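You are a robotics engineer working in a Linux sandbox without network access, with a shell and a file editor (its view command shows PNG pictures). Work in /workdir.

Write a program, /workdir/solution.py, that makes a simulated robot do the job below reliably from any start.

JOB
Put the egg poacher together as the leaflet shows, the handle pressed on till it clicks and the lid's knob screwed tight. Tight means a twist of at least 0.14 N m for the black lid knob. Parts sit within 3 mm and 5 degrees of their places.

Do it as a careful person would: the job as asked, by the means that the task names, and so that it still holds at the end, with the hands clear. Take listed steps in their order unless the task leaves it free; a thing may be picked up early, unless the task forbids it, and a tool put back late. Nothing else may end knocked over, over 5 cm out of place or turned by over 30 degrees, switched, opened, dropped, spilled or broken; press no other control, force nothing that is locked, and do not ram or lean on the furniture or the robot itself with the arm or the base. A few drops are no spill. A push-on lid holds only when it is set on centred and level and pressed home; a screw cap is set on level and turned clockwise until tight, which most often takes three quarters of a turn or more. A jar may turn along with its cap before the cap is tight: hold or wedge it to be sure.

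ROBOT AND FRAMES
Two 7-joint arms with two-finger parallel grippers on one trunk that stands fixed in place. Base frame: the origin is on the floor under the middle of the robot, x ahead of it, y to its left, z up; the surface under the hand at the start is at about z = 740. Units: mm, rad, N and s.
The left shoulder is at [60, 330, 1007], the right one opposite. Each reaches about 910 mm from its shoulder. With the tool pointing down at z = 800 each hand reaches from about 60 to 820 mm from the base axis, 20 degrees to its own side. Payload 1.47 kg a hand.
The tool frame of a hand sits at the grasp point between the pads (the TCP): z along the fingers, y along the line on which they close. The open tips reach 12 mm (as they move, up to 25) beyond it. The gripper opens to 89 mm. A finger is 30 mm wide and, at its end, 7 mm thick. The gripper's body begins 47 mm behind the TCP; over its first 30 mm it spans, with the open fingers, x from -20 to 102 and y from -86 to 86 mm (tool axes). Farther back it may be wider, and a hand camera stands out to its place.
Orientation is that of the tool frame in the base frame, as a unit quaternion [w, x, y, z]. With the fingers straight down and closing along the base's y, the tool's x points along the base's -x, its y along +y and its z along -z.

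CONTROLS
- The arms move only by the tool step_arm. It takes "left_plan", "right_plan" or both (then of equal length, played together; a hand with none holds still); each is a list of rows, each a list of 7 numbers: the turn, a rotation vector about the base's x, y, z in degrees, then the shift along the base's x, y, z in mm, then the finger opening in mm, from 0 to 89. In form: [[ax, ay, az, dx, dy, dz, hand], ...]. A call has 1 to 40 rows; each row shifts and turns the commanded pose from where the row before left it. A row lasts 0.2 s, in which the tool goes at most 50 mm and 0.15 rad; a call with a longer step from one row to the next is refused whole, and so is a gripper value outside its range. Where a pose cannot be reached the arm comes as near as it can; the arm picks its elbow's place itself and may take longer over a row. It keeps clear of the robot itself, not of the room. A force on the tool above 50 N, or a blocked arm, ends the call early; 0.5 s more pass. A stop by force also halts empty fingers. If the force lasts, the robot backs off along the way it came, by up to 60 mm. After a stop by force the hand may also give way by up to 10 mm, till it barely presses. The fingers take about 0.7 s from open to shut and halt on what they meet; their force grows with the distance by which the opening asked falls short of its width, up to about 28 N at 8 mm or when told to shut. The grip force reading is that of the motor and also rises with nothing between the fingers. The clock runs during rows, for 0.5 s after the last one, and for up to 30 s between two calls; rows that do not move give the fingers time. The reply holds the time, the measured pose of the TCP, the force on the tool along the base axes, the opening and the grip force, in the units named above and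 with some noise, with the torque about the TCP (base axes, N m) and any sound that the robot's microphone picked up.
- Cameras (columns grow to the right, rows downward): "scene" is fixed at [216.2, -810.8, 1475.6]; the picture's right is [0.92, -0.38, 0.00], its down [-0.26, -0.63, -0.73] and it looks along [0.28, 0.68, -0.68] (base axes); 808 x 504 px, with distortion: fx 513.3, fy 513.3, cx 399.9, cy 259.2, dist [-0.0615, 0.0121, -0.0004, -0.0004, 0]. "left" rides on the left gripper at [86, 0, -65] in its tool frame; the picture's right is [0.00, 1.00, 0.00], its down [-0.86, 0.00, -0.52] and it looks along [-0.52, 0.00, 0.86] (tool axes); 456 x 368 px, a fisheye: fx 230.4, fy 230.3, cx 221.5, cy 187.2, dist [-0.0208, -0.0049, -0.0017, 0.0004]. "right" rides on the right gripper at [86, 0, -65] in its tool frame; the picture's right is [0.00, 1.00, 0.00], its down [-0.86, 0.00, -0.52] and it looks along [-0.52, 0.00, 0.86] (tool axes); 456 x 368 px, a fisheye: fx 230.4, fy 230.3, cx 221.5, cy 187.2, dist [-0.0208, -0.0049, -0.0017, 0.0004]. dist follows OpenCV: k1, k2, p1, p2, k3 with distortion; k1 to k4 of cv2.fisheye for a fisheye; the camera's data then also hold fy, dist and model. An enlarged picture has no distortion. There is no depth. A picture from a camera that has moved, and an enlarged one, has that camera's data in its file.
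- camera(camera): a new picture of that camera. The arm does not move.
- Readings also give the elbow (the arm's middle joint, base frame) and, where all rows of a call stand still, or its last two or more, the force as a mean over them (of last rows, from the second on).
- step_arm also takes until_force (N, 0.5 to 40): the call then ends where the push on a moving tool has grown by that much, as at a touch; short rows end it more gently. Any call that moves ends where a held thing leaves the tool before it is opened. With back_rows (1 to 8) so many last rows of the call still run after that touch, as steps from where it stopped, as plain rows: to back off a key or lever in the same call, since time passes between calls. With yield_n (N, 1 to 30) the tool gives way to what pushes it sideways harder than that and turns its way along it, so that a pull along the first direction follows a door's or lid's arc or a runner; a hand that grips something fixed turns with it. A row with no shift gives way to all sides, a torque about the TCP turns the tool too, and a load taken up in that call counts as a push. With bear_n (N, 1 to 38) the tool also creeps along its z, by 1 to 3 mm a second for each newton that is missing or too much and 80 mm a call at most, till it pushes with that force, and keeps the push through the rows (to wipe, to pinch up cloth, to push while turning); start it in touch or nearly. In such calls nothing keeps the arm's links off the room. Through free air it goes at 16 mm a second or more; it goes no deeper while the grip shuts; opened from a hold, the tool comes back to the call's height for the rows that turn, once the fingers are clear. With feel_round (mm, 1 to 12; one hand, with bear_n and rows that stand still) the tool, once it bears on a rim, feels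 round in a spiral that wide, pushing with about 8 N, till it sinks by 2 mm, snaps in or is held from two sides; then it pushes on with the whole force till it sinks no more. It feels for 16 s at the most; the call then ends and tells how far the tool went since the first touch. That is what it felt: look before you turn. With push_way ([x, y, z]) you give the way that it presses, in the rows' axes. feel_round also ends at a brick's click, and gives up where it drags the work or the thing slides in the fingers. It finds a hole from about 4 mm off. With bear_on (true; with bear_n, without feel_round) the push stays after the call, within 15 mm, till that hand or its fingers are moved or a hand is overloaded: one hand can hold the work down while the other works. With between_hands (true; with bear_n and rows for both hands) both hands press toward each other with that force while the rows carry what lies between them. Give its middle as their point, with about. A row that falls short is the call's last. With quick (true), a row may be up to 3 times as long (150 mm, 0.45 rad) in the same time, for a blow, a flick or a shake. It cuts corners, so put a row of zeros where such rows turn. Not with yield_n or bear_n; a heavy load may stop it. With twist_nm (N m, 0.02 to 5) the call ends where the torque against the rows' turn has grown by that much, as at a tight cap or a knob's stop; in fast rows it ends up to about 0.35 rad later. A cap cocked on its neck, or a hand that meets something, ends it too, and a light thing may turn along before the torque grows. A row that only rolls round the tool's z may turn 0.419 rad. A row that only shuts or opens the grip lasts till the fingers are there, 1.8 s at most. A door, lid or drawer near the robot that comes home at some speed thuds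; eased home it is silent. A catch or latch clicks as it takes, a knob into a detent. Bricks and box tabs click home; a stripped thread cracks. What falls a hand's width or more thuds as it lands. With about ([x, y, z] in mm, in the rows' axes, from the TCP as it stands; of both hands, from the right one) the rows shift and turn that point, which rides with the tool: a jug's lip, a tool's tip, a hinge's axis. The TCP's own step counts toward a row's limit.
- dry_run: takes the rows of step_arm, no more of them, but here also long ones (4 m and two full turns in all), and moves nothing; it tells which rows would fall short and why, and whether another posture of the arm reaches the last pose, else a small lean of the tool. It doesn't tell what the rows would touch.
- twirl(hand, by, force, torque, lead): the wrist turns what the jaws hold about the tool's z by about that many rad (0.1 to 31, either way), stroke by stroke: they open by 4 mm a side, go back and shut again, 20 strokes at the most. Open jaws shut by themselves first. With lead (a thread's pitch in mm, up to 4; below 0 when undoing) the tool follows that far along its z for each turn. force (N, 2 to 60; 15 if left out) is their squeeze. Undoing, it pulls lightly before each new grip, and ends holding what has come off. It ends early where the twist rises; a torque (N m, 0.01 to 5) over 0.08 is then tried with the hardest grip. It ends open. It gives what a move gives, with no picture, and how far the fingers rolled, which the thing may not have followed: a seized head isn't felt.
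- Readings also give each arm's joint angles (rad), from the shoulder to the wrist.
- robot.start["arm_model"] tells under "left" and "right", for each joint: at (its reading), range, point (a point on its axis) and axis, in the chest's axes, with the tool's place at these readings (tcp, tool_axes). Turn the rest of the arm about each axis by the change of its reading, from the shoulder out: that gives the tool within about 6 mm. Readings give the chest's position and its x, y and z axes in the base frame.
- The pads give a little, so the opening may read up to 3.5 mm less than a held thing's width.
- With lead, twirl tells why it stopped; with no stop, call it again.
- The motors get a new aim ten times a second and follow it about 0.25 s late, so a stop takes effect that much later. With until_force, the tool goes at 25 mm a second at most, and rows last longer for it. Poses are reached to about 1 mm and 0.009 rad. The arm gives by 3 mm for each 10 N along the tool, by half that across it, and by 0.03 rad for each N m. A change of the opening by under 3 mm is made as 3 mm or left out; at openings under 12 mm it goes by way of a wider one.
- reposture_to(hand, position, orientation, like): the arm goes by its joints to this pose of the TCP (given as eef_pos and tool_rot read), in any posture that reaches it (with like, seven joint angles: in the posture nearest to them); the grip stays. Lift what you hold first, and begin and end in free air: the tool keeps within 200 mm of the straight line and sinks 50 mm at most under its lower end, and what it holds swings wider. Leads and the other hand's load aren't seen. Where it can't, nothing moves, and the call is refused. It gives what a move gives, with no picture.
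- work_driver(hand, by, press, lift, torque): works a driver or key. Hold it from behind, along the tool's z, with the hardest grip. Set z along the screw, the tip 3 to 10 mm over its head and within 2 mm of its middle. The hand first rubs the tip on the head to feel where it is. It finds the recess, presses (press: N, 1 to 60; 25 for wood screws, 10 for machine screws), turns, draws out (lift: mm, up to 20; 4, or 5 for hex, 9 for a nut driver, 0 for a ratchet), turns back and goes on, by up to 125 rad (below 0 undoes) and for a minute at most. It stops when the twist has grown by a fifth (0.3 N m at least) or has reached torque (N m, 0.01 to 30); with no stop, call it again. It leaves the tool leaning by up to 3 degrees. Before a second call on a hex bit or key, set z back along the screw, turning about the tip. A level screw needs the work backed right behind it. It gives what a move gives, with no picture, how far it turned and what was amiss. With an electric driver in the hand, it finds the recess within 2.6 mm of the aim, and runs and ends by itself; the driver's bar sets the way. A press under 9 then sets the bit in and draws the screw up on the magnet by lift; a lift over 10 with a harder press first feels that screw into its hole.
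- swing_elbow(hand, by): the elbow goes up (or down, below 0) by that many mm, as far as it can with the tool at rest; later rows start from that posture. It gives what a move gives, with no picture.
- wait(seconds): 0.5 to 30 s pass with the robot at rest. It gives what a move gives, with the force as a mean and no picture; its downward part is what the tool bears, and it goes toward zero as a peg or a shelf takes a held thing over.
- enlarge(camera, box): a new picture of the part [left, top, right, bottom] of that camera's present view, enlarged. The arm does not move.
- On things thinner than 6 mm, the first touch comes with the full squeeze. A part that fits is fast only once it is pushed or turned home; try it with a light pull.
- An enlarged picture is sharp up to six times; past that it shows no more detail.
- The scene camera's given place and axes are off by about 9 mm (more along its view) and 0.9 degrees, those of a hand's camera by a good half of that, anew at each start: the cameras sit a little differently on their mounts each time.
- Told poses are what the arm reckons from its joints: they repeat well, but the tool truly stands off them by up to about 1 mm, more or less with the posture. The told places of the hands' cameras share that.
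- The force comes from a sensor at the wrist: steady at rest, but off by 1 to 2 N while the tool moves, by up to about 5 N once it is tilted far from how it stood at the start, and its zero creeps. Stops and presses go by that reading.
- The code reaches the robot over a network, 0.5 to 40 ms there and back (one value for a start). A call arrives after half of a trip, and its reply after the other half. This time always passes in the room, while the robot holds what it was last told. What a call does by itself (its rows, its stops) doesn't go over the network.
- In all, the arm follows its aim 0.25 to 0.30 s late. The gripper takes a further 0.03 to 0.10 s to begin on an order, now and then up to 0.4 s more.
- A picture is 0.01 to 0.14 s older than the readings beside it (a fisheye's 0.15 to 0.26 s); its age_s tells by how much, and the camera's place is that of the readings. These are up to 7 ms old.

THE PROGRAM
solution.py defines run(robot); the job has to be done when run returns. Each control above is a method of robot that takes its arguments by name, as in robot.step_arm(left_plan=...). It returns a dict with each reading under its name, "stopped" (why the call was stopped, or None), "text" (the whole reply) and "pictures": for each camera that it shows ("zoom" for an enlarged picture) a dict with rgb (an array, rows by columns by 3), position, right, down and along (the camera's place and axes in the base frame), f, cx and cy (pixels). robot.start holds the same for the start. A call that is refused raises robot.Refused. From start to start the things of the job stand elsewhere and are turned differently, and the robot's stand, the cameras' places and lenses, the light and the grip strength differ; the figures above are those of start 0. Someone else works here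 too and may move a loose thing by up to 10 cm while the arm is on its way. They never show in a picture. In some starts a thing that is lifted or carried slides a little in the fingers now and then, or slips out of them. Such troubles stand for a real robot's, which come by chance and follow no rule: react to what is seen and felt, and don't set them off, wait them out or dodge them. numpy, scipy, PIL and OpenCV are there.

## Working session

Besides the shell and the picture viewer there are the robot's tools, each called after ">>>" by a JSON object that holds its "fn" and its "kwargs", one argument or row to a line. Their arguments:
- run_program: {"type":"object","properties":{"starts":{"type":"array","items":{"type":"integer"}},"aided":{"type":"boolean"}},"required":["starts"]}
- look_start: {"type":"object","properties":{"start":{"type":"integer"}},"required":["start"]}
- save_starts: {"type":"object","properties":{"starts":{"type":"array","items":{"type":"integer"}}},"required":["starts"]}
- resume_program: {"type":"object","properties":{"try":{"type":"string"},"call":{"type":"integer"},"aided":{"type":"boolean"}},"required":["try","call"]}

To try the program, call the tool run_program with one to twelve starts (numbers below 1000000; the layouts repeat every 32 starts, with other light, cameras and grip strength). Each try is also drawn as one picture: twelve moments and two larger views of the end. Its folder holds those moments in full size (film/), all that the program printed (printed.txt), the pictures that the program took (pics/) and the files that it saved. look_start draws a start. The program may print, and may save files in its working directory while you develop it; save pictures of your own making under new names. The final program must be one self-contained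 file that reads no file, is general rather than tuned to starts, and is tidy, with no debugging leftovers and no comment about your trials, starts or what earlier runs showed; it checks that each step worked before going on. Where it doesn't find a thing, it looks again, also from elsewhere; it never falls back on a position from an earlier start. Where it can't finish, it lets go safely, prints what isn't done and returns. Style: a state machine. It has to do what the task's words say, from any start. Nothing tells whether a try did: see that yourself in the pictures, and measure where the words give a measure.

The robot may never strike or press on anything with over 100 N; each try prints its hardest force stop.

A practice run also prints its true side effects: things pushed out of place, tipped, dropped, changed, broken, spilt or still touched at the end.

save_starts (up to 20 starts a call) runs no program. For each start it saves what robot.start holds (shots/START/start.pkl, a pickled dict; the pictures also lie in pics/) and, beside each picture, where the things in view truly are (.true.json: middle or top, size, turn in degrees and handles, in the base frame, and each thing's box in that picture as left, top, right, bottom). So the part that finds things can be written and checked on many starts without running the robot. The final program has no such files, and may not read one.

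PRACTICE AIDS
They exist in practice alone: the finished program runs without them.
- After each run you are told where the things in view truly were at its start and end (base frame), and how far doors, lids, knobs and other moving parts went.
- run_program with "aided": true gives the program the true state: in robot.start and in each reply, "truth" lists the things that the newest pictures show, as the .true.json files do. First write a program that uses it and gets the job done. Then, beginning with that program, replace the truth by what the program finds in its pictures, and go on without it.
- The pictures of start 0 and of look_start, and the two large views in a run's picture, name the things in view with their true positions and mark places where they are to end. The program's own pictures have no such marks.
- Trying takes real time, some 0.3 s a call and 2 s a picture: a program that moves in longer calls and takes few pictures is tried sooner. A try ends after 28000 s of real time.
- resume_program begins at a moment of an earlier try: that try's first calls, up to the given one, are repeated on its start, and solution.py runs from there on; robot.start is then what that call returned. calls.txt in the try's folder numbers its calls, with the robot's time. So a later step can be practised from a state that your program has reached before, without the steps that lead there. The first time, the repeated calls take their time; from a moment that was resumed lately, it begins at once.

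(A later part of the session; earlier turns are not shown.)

View /tmp/m.png

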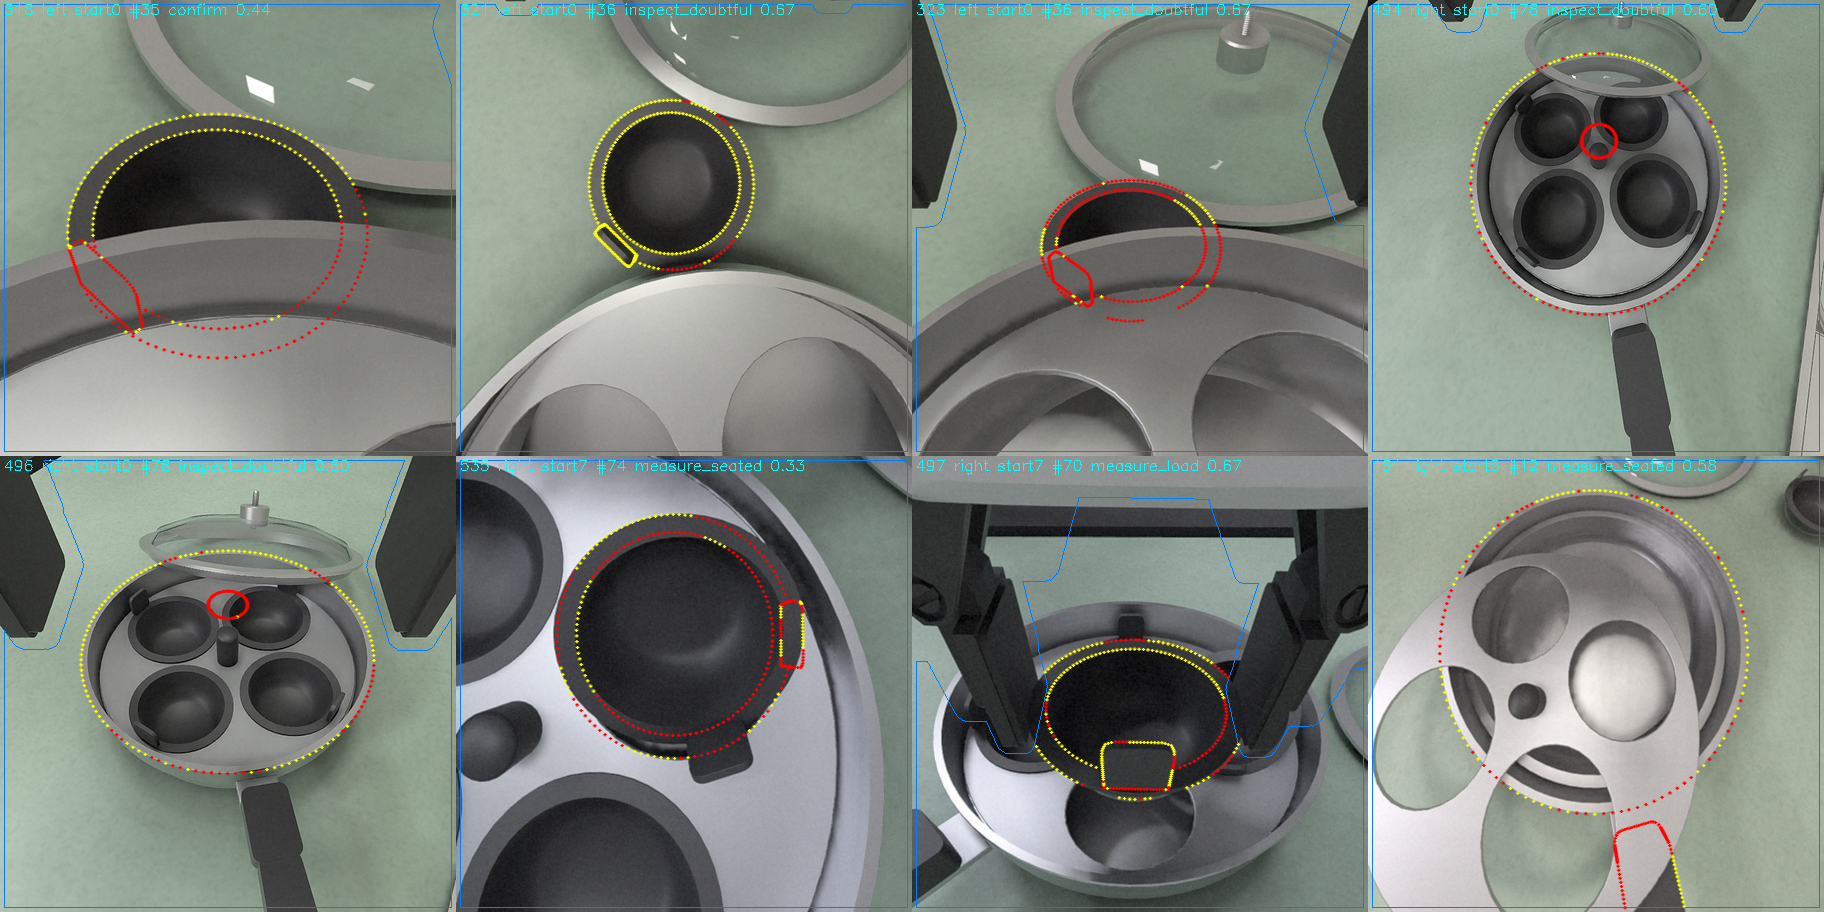

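```bash
cd /workdir; wc -l src/*.py; cat src/a_geometry.py src/b_vision.py
```

```text
  217 src/a_geometry.py
  461 src/b_vision.py
  218 src/c_hand.py
  136 src/d_scene.py
   54 src/e_motion.py
  213 src/f_eyes.py
  190 src/g_plan.py
  436 src/h_job.py
 1925 total
"""Puts the egg poacher together: handle, rack, four cups, lid and knob.

Lengths are in mm, angles in degrees, forces in N. A pose is a 4x4 matrix, in the base frame
unless said otherwise. Parts are found with the hand cameras: first roughly, on a map of the
table, then exactly, by fitting their outlines in close pictures.
"""
from collections import Counter
from contextlib import suppress
from dataclasses import dataclass, replace
from enum import Enum, auto
from functools import lru_cache
from itertools import product

import cv2
import numpy as np
from scipy.ndimage import gaussian_filter1d, map_coordinates, maximum_filter1d
from scipy.spatial.transform import Rotation


class Trouble(Exception):
    """A step did not go as it should."""


# ---------------------------------------------------------------------------------- poses

def pose_of(position=(0, 0, 0), turn=(0, 0, 0)):
    """The pose with this position and rotation vector."""
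    pose = np.eye(4)
    pose[:3, :3] = cv2.Rodrigues(np.radians(np.asarray(turn, float)))[0]
    pose[:3, 3] = position
    return pose


def upright(x=0, y=0, z=0, yaw=0):
    return pose_of((x, y, z), (0, 0, yaw))


def shifted(pose, x=0, y=0, z=0):
    return pose_of((x, y, z)) @ pose


def apply(pose, points):
    return np.asarray(points, float) @ pose[:3, :3].T + pose[:3, 3]


def inverse(pose):
    return np.linalg.inv(pose)


def yaw_of(pose):
    return np.degrees(np.arctan2(pose[1, 0], pose[0, 0]))


def tilt_of(pose):
    return np.degrees(np.arccos(np.clip(abs(pose[2, 2]), 0, 1)))


def turn_between(start, goal):
    return Rotation.from_matrix(goal[:3, :3] @ start[:3, :3].T).as_rotvec(degrees=True)


def apart(a, b):
    """The distance and the angle between two poses."""
    return np.linalg.norm(a[:3, 3] - b[:3, 3]), np.linalg.norm(turn_between(a, b))


def heading(angle):
    return np.array([np.cos(np.radians(angle)), np.sin(np.radians(angle))])


def bearing(vector):
    return np.degrees(np.arctan2(vector[1], vector[0]))


def wrap(angle, period=360):
    return (angle + period / 2) % period - period / 2


# --------------------------------------------------------------------------------- shapes

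@dataclass
class Solid:
    """A convex piece of a part, and how its outline shows in a picture."""
    points: np.ndarray
    edge: str           # a key of EDGE_STRENGTH
    layer: int = 0      # it hides the outlines of its own layer and of lower ones
    opaque: bool = True

    def moved(self, pose, layer):
        return replace(self, points=apply(pose, self.points), layer=layer)


def lathe(*profile, centre=(0, 0), count=72):
    """Points on rings, each given as (radius, height)."""
    x, y = heading(np.arange(count) * 360 / count)
    return np.vstack([np.column_stack([centre[0] + r * x, centre[1] + r * y, np.full(count, z)])
                      for r, z in profile])


def bar(ends, widths, heights, corners=(0, 0)):
    """Points on a bar along x, with a width and a corner radius at each end."""
    points = []
    for x, width, radius, way in zip(ends, widths, corners, (-1, 1)):
        for (c, s), side, z in product(heading(np.linspace(0, 90, 5)).T, (-1, 1), heights):
            points.append((x + way * radius * (c - 1), side * (width / 2 + radius * (s - 1)), z))
    return np.array(points)


@dataclass(eq=False)
class Kind:
    """A kind of part. Its origin lies at its foot; x points along its bracket, tail or tab."""
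    name: str
    solids: list
    blocks: list        # the room it takes: (from x, to x, radius, top)
    symmetry: float     # the turn after which it looks the same; 0 if it is round
    count: int = 1
    width: float = 0    # between the fingers
    grip_z: float = 0   # height at which the fingers hold it
    tip_z: float = 0    # height of the fingertips then
    floor_z: float = 0  # the lowest that a corner of a leaning finger may come
    opening: float = 0  # of the fingers before and after the grip
    pitches: tuple = () # leans of the hand with which it can be seated
    tipping: float = 0  # of a part that has fallen over: the turn about y that helps it up

    @property
    def points(self):
        return np.vstack([solid.points for solid in self.solids])

    def fallen(self, tilt):
        """The same part lying on the table, its x axis raised by tilt; the origin under the grip."""
        turn = pose_of(turn=(0, -tilt, 0)) @ pose_of((0, 0, -self.grip_z))
        points = apply(turn, self.points)
        height, radius = -points[:, 2].min(), np.hypot(*points.T[:2]).max()
        solids = [replace(solid.moved(shifted(turn, z=height), 0), edge="black")
                  for solid in self.solids if solid.opaque]
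        return replace(self, solids=solids, blocks=[(0, 0, radius, np.ptp(points[:, 2]))], symmetry=360,
                       grip_z=height, tip_z=max(2, height - 10), floor_z=1.5, tipping=min(tilt, 85))


TABLE_Z = 740.0
PAN_RADIUS, PAN_RIM, PAN_FLOOR = 101.5, 64, 4.5
LUG_RADIUS, BRACKET_TOP, LUG_TOP = 130, 50, 62.5
HANDLE_TOP, HANDLE_MIDDLE, HOLE_CIRCLE, LID_BOSS, STUD_TOP = 18, 68.7, 54.1, 42, 53.5
RACK_SEAT, CUP_SEAT, LID_SEAT, CUP_FLANGE = 41, 20, 57, 26.5
HOLE_BEARINGS = (45, 135, 225, 315)

PAN = Kind("pan", [
    Solid(lathe((PAN_RADIUS, PAN_RIM), count=144), "steel", layer=1),
    Solid(bar((100, 148.6), (26, 26), [BRACKET_TOP - 0.3]), "steel"),
], [(0, 0, PAN_RADIUS, PAN_RIM), (100, 136, 14, LUG_TOP)], 360)

HANDLE = Kind("handle", [
    Solid(bar((-17.95, 22.05), (26, 26), (0, HANDLE_TOP), (5, 5)), "black"),
    Solid(bar((20, 110.6), (21, 28), (0, HANDLE_TOP)), "black"),
    Solid(bar((110.6, 155.4), (28, 24.5), (0, HANDLE_TOP), (0, 5)), "black"),
], [(-6, 143, 15, HANDLE_TOP)], 360,
    width=26, grip_z=10, tip_z=3.5, floor_z=2, opening=56, pitches=(0, 8, -8, 16, -16, 24))

RACK = Kind("rack", [
    Solid(lathe((94.6, 2), count=144), "steel", opaque=False),
    *[Solid(lathe((32.3, 2), centre=HOLE_CIRCLE * heading(a)), "hole", opaque=False) for a in HOLE_BEARINGS],
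    Solid(lathe((8, 2), (8, 30), (6, 32), count=36), "dark", layer=1),
], [(0, 0, 94.6, 2), (0, 0, 8, 32)], 90,
    width=16, grip_z=18, tip_z=6, floor_z=4.5, opening=46, pitches=(0, 8, -8, 16))

CUP = Kind("cup", [
    Solid(lathe((36, 25), (36, 27)), "black"),
    Solid(lathe((19, 0.5), (22.8, 3), (26.8, 9), (30.15, 17), (31.5, 25)), "black"),
    Solid(lathe((30, 27)), "dark", layer=1, opaque=False),
    Solid(np.array([(x, side * y, z) for x in (32.5, 35) for side in (-1, 1)
                    for y, z in ((9, 27), (9, 40.3), (8.1, 42.4), (6, 43.3))]), "tab", layer=2),
], [(0, 0, 36, 43.3)], 360, count=4,
    width=72, grip_z=26, tip_z=20, floor_z=9, opening=89, pitches=(0, 8, -8))

LID = Kind("lid", [
    Solid(lathe((102.1, 9.4), count=144), "steel", opaque=False),
    Solid(lathe((12.5, LID_BOSS), count=48), "steel", opaque=False),
], [(0, 0, 102.1, 12), (0, 0, 60, 30), (0, 0, 13, STUD_TOP)], 0,
    width=26, grip_z=37, tip_z=31.5, floor_z=30.5, opening=56, pitches=(0, 8, -8, 14))

KNOB = Kind("knob", [
    Solid(lathe((12.5, 0), (12.5, 12), count=48), "black"),
    Solid(lathe((12.5, 12), (19, 18), (19, 25.6), (18.1, 27.1), (16, 28), count=48), "black"),
], [(0, 0, 19, 28)], 0,
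    width=38, grip_z=22, tip_z=12, floor_z=4, opening=66, pitches=(0,))

PARTS = (LID, RACK, HANDLE, CUP, KNOB)
FALLEN = {CUP: [CUP.fallen(166)], KNOB: [KNOB.fallen(70), KNOB.fallen(180)]}

LEAFLET_HALF, LEAFLET_LEAN, LEAFLET_TOP, LEAFLET_DEPTH = 210, 32, 270, 190


def fingertip(opening):
    """How far the fingertips reach beyond the TCP; they swing on 55 mm links."""
    return np.sqrt(55 ** 2 - (opening / 2 - 9.035) ** 2) - 29.74


def gripper_boxes(opening):
    """The gripper as boxes in the tool frame: ((x, x), (y, y), (z, z))."""
    tip, inner = fingertip(opening), opening / 2
    boxes = [((-20, 20), (-55, 55), (-77, -47))]
    for side in (-1, 1):
        boxes += [((-15, 15), (side * inner, side * (inner + 7)), (tip - 15, tip)),
                  ((-16, 16), (side * inner, side * (inner + 14)), (tip - 55, tip - 15)),
                  ((-19, 19), (side * inner, side * (inner + 26)), (-50, tip - 36)),
                  ((-19, 19), (side * inner / 2, side * min(inner + 48, 86)), (-70, tip - 53))]
    return boxes


@lru_cache
def gripper_points(opening):
    """Points all over the gripper, its camera and the wrist, in the tool frame."""
    boxes = gripper_boxes(opening) + [((66, 104), (-22, 22), (-90, -46)),
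                                      ((-40, 60), (-60, 60), (-150, -85)),
                                      ((-80, 50), (-50, 50), (-250, -150))]
    return np.array([point for box in boxes for point in product(
        *[np.linspace(a, b, 2 + int(abs(b - a) // 25)) for a, b in box])])


# ------------------------------------------------------------------------------- pictures

class Camera:
    """What has been learnt about one hand's camera."""

    def __init__(self):
        self.mount = np.eye(4)      # its true pose in the frame that it is told to have
        self.calibrated = False


class View:
    """One picture of a hand's camera, with the geometry to read it."""

    def __init__(self, picture, camera, tool, opening):
        self.camera, self.tool = camera, tool
        rgb = np.asarray(picture["rgb"], np.float32)
        self.channels = {"light": rgb.mean(2),
                         "green": rgb[..., 1] - (rgb[..., 0] + rgb[..., 2]) / 2}
        u, _, vt = np.linalg.svd(np.array([picture[k] for k in ("right", "down", "along")]).T)
        self.told = pose_of(picture["position"])
        self.told[:3, :3] = u @ vt
        self.focal = np.array([picture["f"], picture.get("fy", picture["f"])], float)
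        self.centre = np.array([picture["cx"], picture["cy"]], float)
        self.fisheye = picture["dist"] if picture.get("model") == "fisheye" else None
        self.clear = np.zeros(rgb.shape[:2], np.uint8)
        self.clear[4:-4, 4:-4] = 1
        if self.fisheye is not None:
            rows, columns = np.indices(self.clear.shape)
            self.clear[np.hypot(columns - self.centre[0], rows - self.centre[1])
                       > 1.02 * self.focal[0]] = 0
        for box in gripper_boxes(opening):
            self.hide(apply(tool, list(product(*box))), 2 if camera.calibrated else 7)

    @property
    def eye(self):
        return (self.told @ self.camera.mount)[:3, 3]

    def pixels(self, points, mount=None):
        frame = self.told @ (self.camera.mount if mount is None else mount)
        local = (points - frame[:3, 3]) @ frame[:3, :3]
        if self.fisheye is None:
            scale = 1 / np.maximum(local[..., 2], 1)
        else:
            radius = np.hypot(local[..., 0], local[..., 1]) + 1e-9
            angle = np.arctan2(radius, local[..., 2])
            bend = np.polyval([*self.fisheye[::-1], 1], np.minimum(angle, 1.3) ** 2)
            scale = angle * bend / radius
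        return self.centre + self.focal * local[..., :2] * scale[..., None]

    def outline(self, points, step):
        """Evenly spaced points on the outline of a convex solid, and the way it runs there."""
        rays = points - self.eye
        middle = rays.mean(0) / np.linalg.norm(rays.mean(0))
        across = np.linalg.svd(middle[None])[2][1:]
        if np.dot(np.cross(*across), middle) < 0:
            across = across[::-1]
        flat = rays @ across.T / np.maximum(rays @ middle, 1)[:, None]
        corners = points[cv2.convexHull(flat.astype(np.float32), returnPoints=False)[:, 0]]
        sides = np.roll(corners, -1, 0) - corners
        lengths = np.linalg.norm(sides, axis=1) + 1e-9
        ends = np.cumsum(lengths)
        along = np.arange(step / 2, ends[-1], step)
        side = np.searchsorted(ends, along)
        ways = sides[side] / lengths[side, None]
        return corners[side] + ways * (along - ends[side] + lengths[side])[:, None], ways

    def silhouette(self, points, margin=0):
        """The mask of the pixels that a convex solid covers."""
        mask = np.zeros_like(self.clear)
        border = np.clip(self.pixels(self.outline(points, 1.5)[0]), -5000, 5000)
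        polygon = [np.round(border * 8).astype(np.int32)]
        cv2.fillPoly(mask, polygon, 1, shift=3)
        width = 2 + 2 * margin * self.focal[0] / np.linalg.norm(points.mean(0) - self.eye)
        cv2.polylines(mask, polygon, True, 1, int(width), shift=3)
        return mask

    def hide(self, points, margin):
        """Leaves what a convex solid covers out of all later measurements."""
        self.clear &= 1 - self.silhouette(points, margin)


def lookup(mask, pixels):
    return map_coordinates(mask, [pixels[:, 1], pixels[:, 0]], order=0) > 0


# -------------------------------------------------------------------------- outline fitting

EDGE_CONTRAST = {"light": 0.2, "green": 0.04}   # slope of a clear edge, per pixel and brightness
EDGE_STRENGTH = {       # from the rise of both channels on the way out of a solid
    "steel": lambda light, green: green,
    "hole": lambda light, green: -green,
    "dark": lambda light, green: 1.5 * light,
    "black": lambda light, green: light + green / 2,
    "tab": lambda light, green: 1.5 * abs(light) + green / 2,
    "any": lambda light, green: np.maximum(1.5 * abs(light), abs(green)),
}
FAINTEST_EDGE = 0.3


class Edges:
    """Points on a part's outline in one view, and the edge strength across it at each."""

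    def __init__(self, view, solids, pose, reach):
        self.view = view
        placed = [apply(pose, solid.points) for solid in solids]
        masks = [view.silhouette(points, 0.3) if solid.opaque else None
                 for solid, points in zip(solids, placed)]
        samples = []
        for index, solid in enumerate(solids):
            points, ways = view.outline(placed[index], 0.5 + np.ptp(solid.points, axis=0).max() / 50)
            free = view.clear.copy()
            for other, mask in enumerate(masks):
                if other != index and mask is not None and solids[other].layer >= solid.layer:
                    free &= 1 - mask
            seen = lookup(free, view.pixels(points))
            samples.append((points[seen], ways[seen], np.full(seen.sum(), index)))
        points, ways, self.solid = (np.concatenate(column) for column in zip(*samples))
        self.points = apply(inverse(pose), points)
        self.pixels = view.pixels(points)
        along = view.pixels(points + 0.1 * ways) - self.pixels
        along /= np.linalg.norm(along, axis=1, keepdims=True) + 1e-12
        self.normals = np.column_stack([along[:, 1], -along[:, 0]])
        self.scale = view.focal[0] / np.linalg.norm(points - view.eye, axis=1)     # pixels a mm
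        self.half = int(2 * (reach * self.scale.max(initial=0) + 1.5))
        self.strength = self.profiles(solids, along)

    def profiles(self, solids, along):
< truncated lines 357-382 >
...ween = np.clip(0.5 * (before - after) / np.minimum(before - 2 * top + after, -1e-6), -1, 1)
        found = (top > FAINTEST_EDGE) & (top >= before) & (top >= after)
        return (best + between - self.half) / 2 / self.scale, found

    def support(self, offsets, slack):
        """For each row of offsets, the sum of the edge strength within slack of them."""
        if not len(self.points):
            return np.zeros(len(offsets))
        near = maximum_filter1d(self.strength, 1 + 2 * int(2 * slack * self.scale.mean()), axis=1)
        near = np.tanh(np.maximum(near, 0) ** 2 * 2)
        index = np.clip(np.round(2 * offsets * self.scale).astype(int) + self.half, 0, 2 * self.half)
        return near[np.arange(len(self.points)), index].sum(1)


@dataclass
class Fit:
    pose: np.ndarray
    matched: int        # outline points that lie on an edge in the pictures
    visible: int

    @property
    def quality(self):
        return self.matched / max(self.visible, 20)


def nudged(pose, change, pivot):
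    """The pose after a shift and a turn, given in a frame that rides with it."""
    return pose @ pivot @ pose_of(change[:3], change[3:6]) @ inverse(pivot)


def solve(misses, spread, start, tolerance):
    """Robust least squares; spread tells how far each unknown may stray from zero."""
    free = np.flatnonzero(spread)
    values = np.array(start, float)
    for _ in range(6):
        miss = misses(values)
        slopes = np.column_stack([(misses(values + 0.01 * np.eye(len(values))[k]) - miss) / 0.01
                                  for k in free])
        weights = 1 / (1 + (miss / tolerance) ** 2) ** 2 / tolerance ** 2 / 8
        prior = 1 / np.asarray(spread, float)[free] ** 2
        values[free] -= np.linalg.solve(slopes.T @ (slopes * weights[:, None]) + np.diag(prior),
                                        slopes.T @ (miss * weights) + prior * values[free])
    return values


def sweep(views, solids, pose, ranges, pivot):
    """Tries all changes within ranges (three shifts, three turns) for the best outline."""
    free = np.flatnonzero(ranges)
    size = max(np.linalg.norm(apply(inverse(pivot), solid.points), axis=1).max() for solid in solids)
    levers = np.array([1, 1, 1, *[np.radians(size)] * 3])
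    extents = np.asarray(ranges) * levers
    step = max(0.6, (np.prod(2 * extents[free]) / 5000) ** (1 / len(free)))
    counts = np.ceil(extents[free] / step).astype(int)
    changes = np.array(list(product(*[np.linspace(-ranges[k], ranges[k], 2 * count + 1)
                                      for k, count in zip(free, counts)])))
    score = np.zeros(len(changes))
    for view in views:
        edges = Edges(view, solids, pose, np.linalg.norm(extents))
        slopes = np.array([edges.offsets(nudged(pose, np.eye(6)[k], pivot)) for k in free])
        score += edges.support(changes @ slopes, step * 0.6)
    best = np.zeros(6)
    best[free] = changes[score.argmax()]
    return best


def fit_outline(views, solids, pose, ranges, spread, pivot=np.eye(4)):
    """Fits a part's pose to the views: a sweep over ranges, then least squares on the edges."""
    change = sweep(views, solids, pose, ranges, pivot) if np.any(ranges) else np.zeros(6)
    for reach in (2.5, 1.2, 0.6):
        edges = [Edges(view, solids, nudged(pose, change, pivot), reach) for view in views]
        peaks = [each.peaks() for each in edges]

        def misses(values):
            trial = nudged(pose, values, pivot)
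            return np.concatenate([(each.offsets(trial) - offset)[found]
                                   for each, (offset, found) in zip(edges, peaks)])

        change = solve(misses, spread, change, reach / 2 + 0.2)
    pose = nudged(pose, change, pivot)
    matched = sum((found & (abs(each.offsets(pose) - offset) < 0.35 + 0.8 / each.scale)).sum()
                  for each, (offset, found) in zip(edges, peaks))
    return Fit(pose, int(matched), sum(len(each.points) for each in edges))


def fit_standing(views, solids, pose, reach, turn=0, pivot=np.eye(4)):
    """Fits a part that stands upright at a known height, within a reach and a turn of the pose."""
    fit = fit_outline(views, solids, pose, (reach, reach, 0, 0, 0, turn * (turn > 3)),
                      (reach + 1, reach + 1, 1, 0, 0, turn), pivot)
    fit.pose[2, 3] = pose[2, 3]
    return fit


def leaning(kind, tilt, way, raised=0):
    """The pose of a part that leans one way, its lowest point raised this far over the origin."""
    pose = upright(yaw=way) @ pose_of(turn=(0, tilt, 0))
    return shifted(pose, z=raised - apply(pose, kind.points)[:, 2].min())


def fit_leaning(views, kind, pose):
    """Fits a rack or lid that may lie at any slant: first by its rim, then as a whole."""
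    for reach in (16, 8, 4):
        pose = fit_outline(views, kind.solids[:1], pose, (reach, reach, reach, reach / 2, reach / 2, 0),
                           (20, 20, 20, 10, 10, 0)).pose
    return fit_outline(views, kind.solids, pose, (0, 0, 0, 0, 0, kind.symmetry / 2), (3, 3, 3, 2, 2, 45))


def best_fit(fits):
    return max(fits, key=lambda fit: fit.quality)


def likeliest(first, *others):
    """The first fit, unless another one is clearly better."""
    best = best_fit(others)
    return best if best.quality > first.quality + 0.05 else first


def find_tab(view, pose):
    """The cup's pose, turned to where its tab shows beyond its flange."""
    flange, tab = CUP.solids[0], replace(CUP.solids[-1], edge="black", layer=0)

    def support(yaw):
        edges = Edges(view, [flange, tab], pose @ upright(yaw=yaw), 0.8)
        edges.strength[edges.solid == 0] = 0
        return edges.support(np.zeros((1, len(edges.points))), 0.8)[0]

    return pose @ upright(yaw=max(range(0, 360, 3), key=support))


def calibrate(views, kind, pose):
    """Finds how the camera sits on its mount, from views of one part from several sides.

    Gives the share of the outline that is then matched in the worst view.
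    """
    camera = views[0].camera
    fits = [fit_outline([view], kind.solids, pose, (24, 24, 12, 0, 0, 0),
                        (30, 30, 15, 1, 1, 10 if kind.symmetry else 0)) for view in views]
    poses, mount = [each.pose for each in fits], camera.mount
    spread = [30, 30, 1, 0.1, 0.1, 10 if kind.symmetry else 0, 8, 8, 8, 1.5, 1.5, 1.5]
    values = np.zeros(12)
    for reach, tolerance in ((1.2, 20), (2.5, 1), (1.2, 0.5), (0.8, 0.4)):
        edges = [Edges(view, kind.solids, seen, reach) for view, seen in zip(views, poses)]
        peaks = [each.peaks() for each in edges]

        def misses(trial):
            part, lens = pose @ pose_of(trial[:3], trial[3:6]), mount @ pose_of(trial[6:9], trial[9:])
            return np.concatenate([(each.offsets(part, lens) - offset)[found]
                                   for each, (offset, found) in zip(edges, peaks)])

        values = solve(misses, np.multiply(spread, max(1, tolerance)), values, tolerance)
        camera.mount = mount @ pose_of(values[6:9], values[9:])
        poses = [pose @ pose_of(values[:3], values[3:6])] * len(views)
    matched = [(found & (abs(each.offsets(poses[0]) - offset) < 0.8)).mean()
               for each, (offset, found) in zip(edges, peaks)]
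    return min(matched)


# ------------------------------------------------------------------------------ table map

CELL = 2.5
MAP_X, MAP_Y = np.meshgrid(np.arange(100, 1200, CELL), np.arange(-850, 850, CELL), indexing="ij")


def ring(low, high):
    return lambda u, v: (np.hypot(u, v) >= low) & (np.hypot(u, v) <= high)


def holes(radius):
    offset = HOLE_CIRCLE / np.sqrt(2)
    return lambda u, v: np.hypot(abs(u) - offset, abs(v) - offset) < radius


def shaft(margin):
    return lambda u, v: (abs(u) < 86 + margin) & (abs(v) < 12 + margin)


PATTERNS = {    # height, half size, where the part is, where bare table is, turns to try
    PAN: (PAN_RIM, 120, ring(85, 100), ring(104, 118)),
    LID: (10, 120, ring(93, 101), lambda u, v: ring(60, 86)(u, v) | ring(107, 118)(u, v)),
    RACK: (2, 110, lambda u, v: ring(14, 93)(u, v) & ~holes(34)(u, v),
           lambda u, v: holes(29)(u, v) | ring(98, 108)(u, v), range(0, 90, 5)),
    HANDLE: (10, 110, shaft(0), lambda u, v: shaft(18)(u, v) & ~shaft(6)(u, v), range(0, 180, 4)),
    CUP: (24, 55, ring(0, 34), ring(39, 52)),
    KNOB: (20, 35, ring(0, 17), ring(23, 34)),
}


class TableMap:
    """Wide views of the table, laid over each other on level planes, to find things roughly."""

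    def __init__(self, views):
        self.views = views
        self.clear = [view.clear.copy() for view in views]
        self.covered = [self.classify(view) for view in views]
        bare = (self.layer(0, unseen=1) < 0.4).astype(np.uint8)
        bare = cv2.morphologyEx(bare, cv2.MORPH_OPEN, np.ones((25, 25), np.uint8))
        patches = [contour for contour in cv2.findContours(bare, cv2.RETR_EXTERNAL, cv2.CHAIN_APPROX_SIMPLE)[0]
                   if cv2.contourArea(contour) > (150 / CELL) ** 2]
        if not patches:
            raise Trouble("the table is not in view")
        corners = cv2.boxPoints(cv2.minAreaRect(np.vstack(patches)))
        self.corners = corners[:, ::-1] * CELL + [MAP_X[0, 0], MAP_Y[0, 0]]
        self.on_table = cv2.erode(cv2.fillConvexPoly(0 * bare, corners.astype(np.int32), 1),
                                  np.ones((9, 9), np.uint8))

    def classify(self, view):
        """For each pixel, how unlike the green table it looks."""
        light, green = (cv2.GaussianBlur(view.channels[name], (0, 0), 0.8) for name in ("light", "green"))
        green = green / (light + 10)
        pixels = self.place(view, 0)[0][::4, ::4].reshape(-1, 2)
        pixels = pixels[lookup(view.clear, pixels)].astype(int)
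        greens, lights = green[pixels[:, 1], pixels[:, 0]], light[pixels[:, 1], pixels[:, 0]]
        greenest = greens > np.percentile(greens, 70)
        dark = (0.5 - light / np.median(lights[greenest])) / 0.15
        grey = (np.median(greens[greenest]) - green - 0.055) / 0.06
        return np.clip(np.maximum(dark, grey), 0, 1)

    def place(self, view, height):
        """Where the cells at a height lie in a view, and how well it sees them."""
        cells = np.dstack([MAP_X, MAP_Y, np.full_like(MAP_X, TABLE_Z + height)])
        rays = view.eye - cells
        weights = 1e4 * rays[..., 2] ** 2 / (rays ** 2).sum(2) ** 2
        return view.pixels(cells).astype(np.float32), weights

    def layer(self, height, unseen=0):
        """How surely something covers each cell of the plane at that height."""
        total, weight = 1e-6 * unseen, 1e-6
        for view, clear, covered in zip(self.views, self.clear, self.covered):
            pixels, weights = self.place(view, height)
            weights = weights * cv2.remap(clear, pixels, None, cv2.INTER_NEAREST)
            total = total + weights * cv2.remap(covered, pixels, None, cv2.INTER_LINEAR)
            weight = weight + weights
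        return (total / weight).astype(np.float32)

    def erase(self, points, margin=5):
        """Takes a thing that has been found out of the views."""
        for view, clear in zip(self.views, self.clear):
            clear &= 1 - view.silhouette(points, margin)

    def match(self, layer, size, inside, outside, yaws=(0,)):
        """The best place for a pattern, and its score: the cover inside less that outside."""
        cells = np.arange(-(size // CELL), size // CELL + 1) * CELL
        best = -1, None
        for yaw in yaws:
            (c, s), x, y = heading(yaw), cells[:, None], cells[None, :]
            u, v = c * x + s * y, c * y - s * x
            plus, minus = inside(u, v), outside(u, v)
            score = cv2.filter2D(layer, -1, (plus / plus.sum() - minus / minus.sum()).astype(np.float32))
            cell = np.unravel_index((score * self.on_table).argmax(), score.shape)
            if score[cell] > best[0]:
                best = score[cell], upright(MAP_X[cell], MAP_Y[cell], TABLE_Z, yaw)
        return best

    def find_leaflet(self):
        """The pose of the middle of the leaflet's lower edge, x pointing into it."""
        score, pose = self.match(
            self.layer(0) * self.on_table, 250, lambda u, v: (abs(u - 30) < 30) & (abs(v) < LEAFLET_HALF),
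            lambda u, v: (abs(u) < 30) & (abs(v) < LEAFLET_HALF + 30) & ((u < 0) | (abs(v) > LEAFLET_HALF)),
            range(-44, 45, 2))
        if score < 0.55:
            return None
        top = LEAFLET_TOP * np.tan(np.radians(LEAFLET_LEAN))
        self.erase(apply(pose, [(x, side * LEAFLET_HALF, z) for side in (-1, 1)
                                for x, z in ((0, 0), (top, LEAFLET_TOP), (LEAFLET_DEPTH, 0))]), 12)
        return pose

    def find(self, kind):
        """The pose of the clearest part of this kind that is not found yet, or None."""
        height, *pattern = PATTERNS[kind]
        score, pose = self.match(np.maximum(self.layer(height), 1 - self.on_table), *pattern)
        if score < {LID: 0.3, PAN: 0.4}.get(kind, 0.6):
            return None
        if kind is PAN:
            pose = pose @ upright(yaw=self.bracket_yaw(pose))
            self.erase(apply(pose, lathe((PAN_RADIUS, PAN_RIM), (85, 0))))
        if kind is HANDLE:
            pose = pose @ upright(-HANDLE_MIDDLE)
        if kind is CUP:
            self.erase(apply(pose, lathe((36, 43), (36, 25), (22, 0))))
        for solid in kind.solids:
            self.erase(apply(pose, solid.points))
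        return pose

    def find_leaning(self, kind):
        """The pose of a rack or lid that lies askew, found by its rim, or None."""
        layers = [self.layer(height, unseen=0.5)[::2, ::2] for height in range(0, 200, 10)]
        radius, _, height = kind.solids[0].points[0]
        best = 0.2, None
        for tilt, way, raised in product(range(4, 41, 6), range(0, 360, 20), (0, 20, 40)):
            pose = leaning(kind, tilt, way, raised)
            cells = np.round(apply(pose, lathe((radius - 4, height), (radius + 8, height), count=24))
                             / (2 * CELL, 2 * CELL, 10)).astype(int)
            covers = [np.roll(layers[z], (-x, -y), (0, 1)) for x, y, z in cells]
            score = (sum(covers[:24]) - sum(covers[24:])) / 24 * self.on_table[::2, ::2]
            cell = np.unravel_index(score.argmax(), score.shape)
            if score[cell] > best[0]:
                best = score[cell], shifted(pose, MAP_X[::2, ::2][cell], MAP_Y[::2, ::2][cell], TABLE_Z)
        return best[1]

    def bracket_yaw(self, pose):
        """The way in which a narrow thing sticks out from the pan's rim."""
        layer = self.layer(BRACKET_TOP)

        def mean(yaw, offsets):
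            cells = apply(pose @ upright(yaw=yaw), list(product(range(112, 146, 3), offsets, [0])))
            return map_coordinates(layer, ((cells[:, :2] - [MAP_X[0, 0], MAP_Y[0, 0]]) / CELL).T, order=1).mean()

        return max(range(360), key=lambda yaw: mean(yaw, (-10, -5, 0, 5, 10)) - mean(yaw, (-22, -17, 17, 22)))
```

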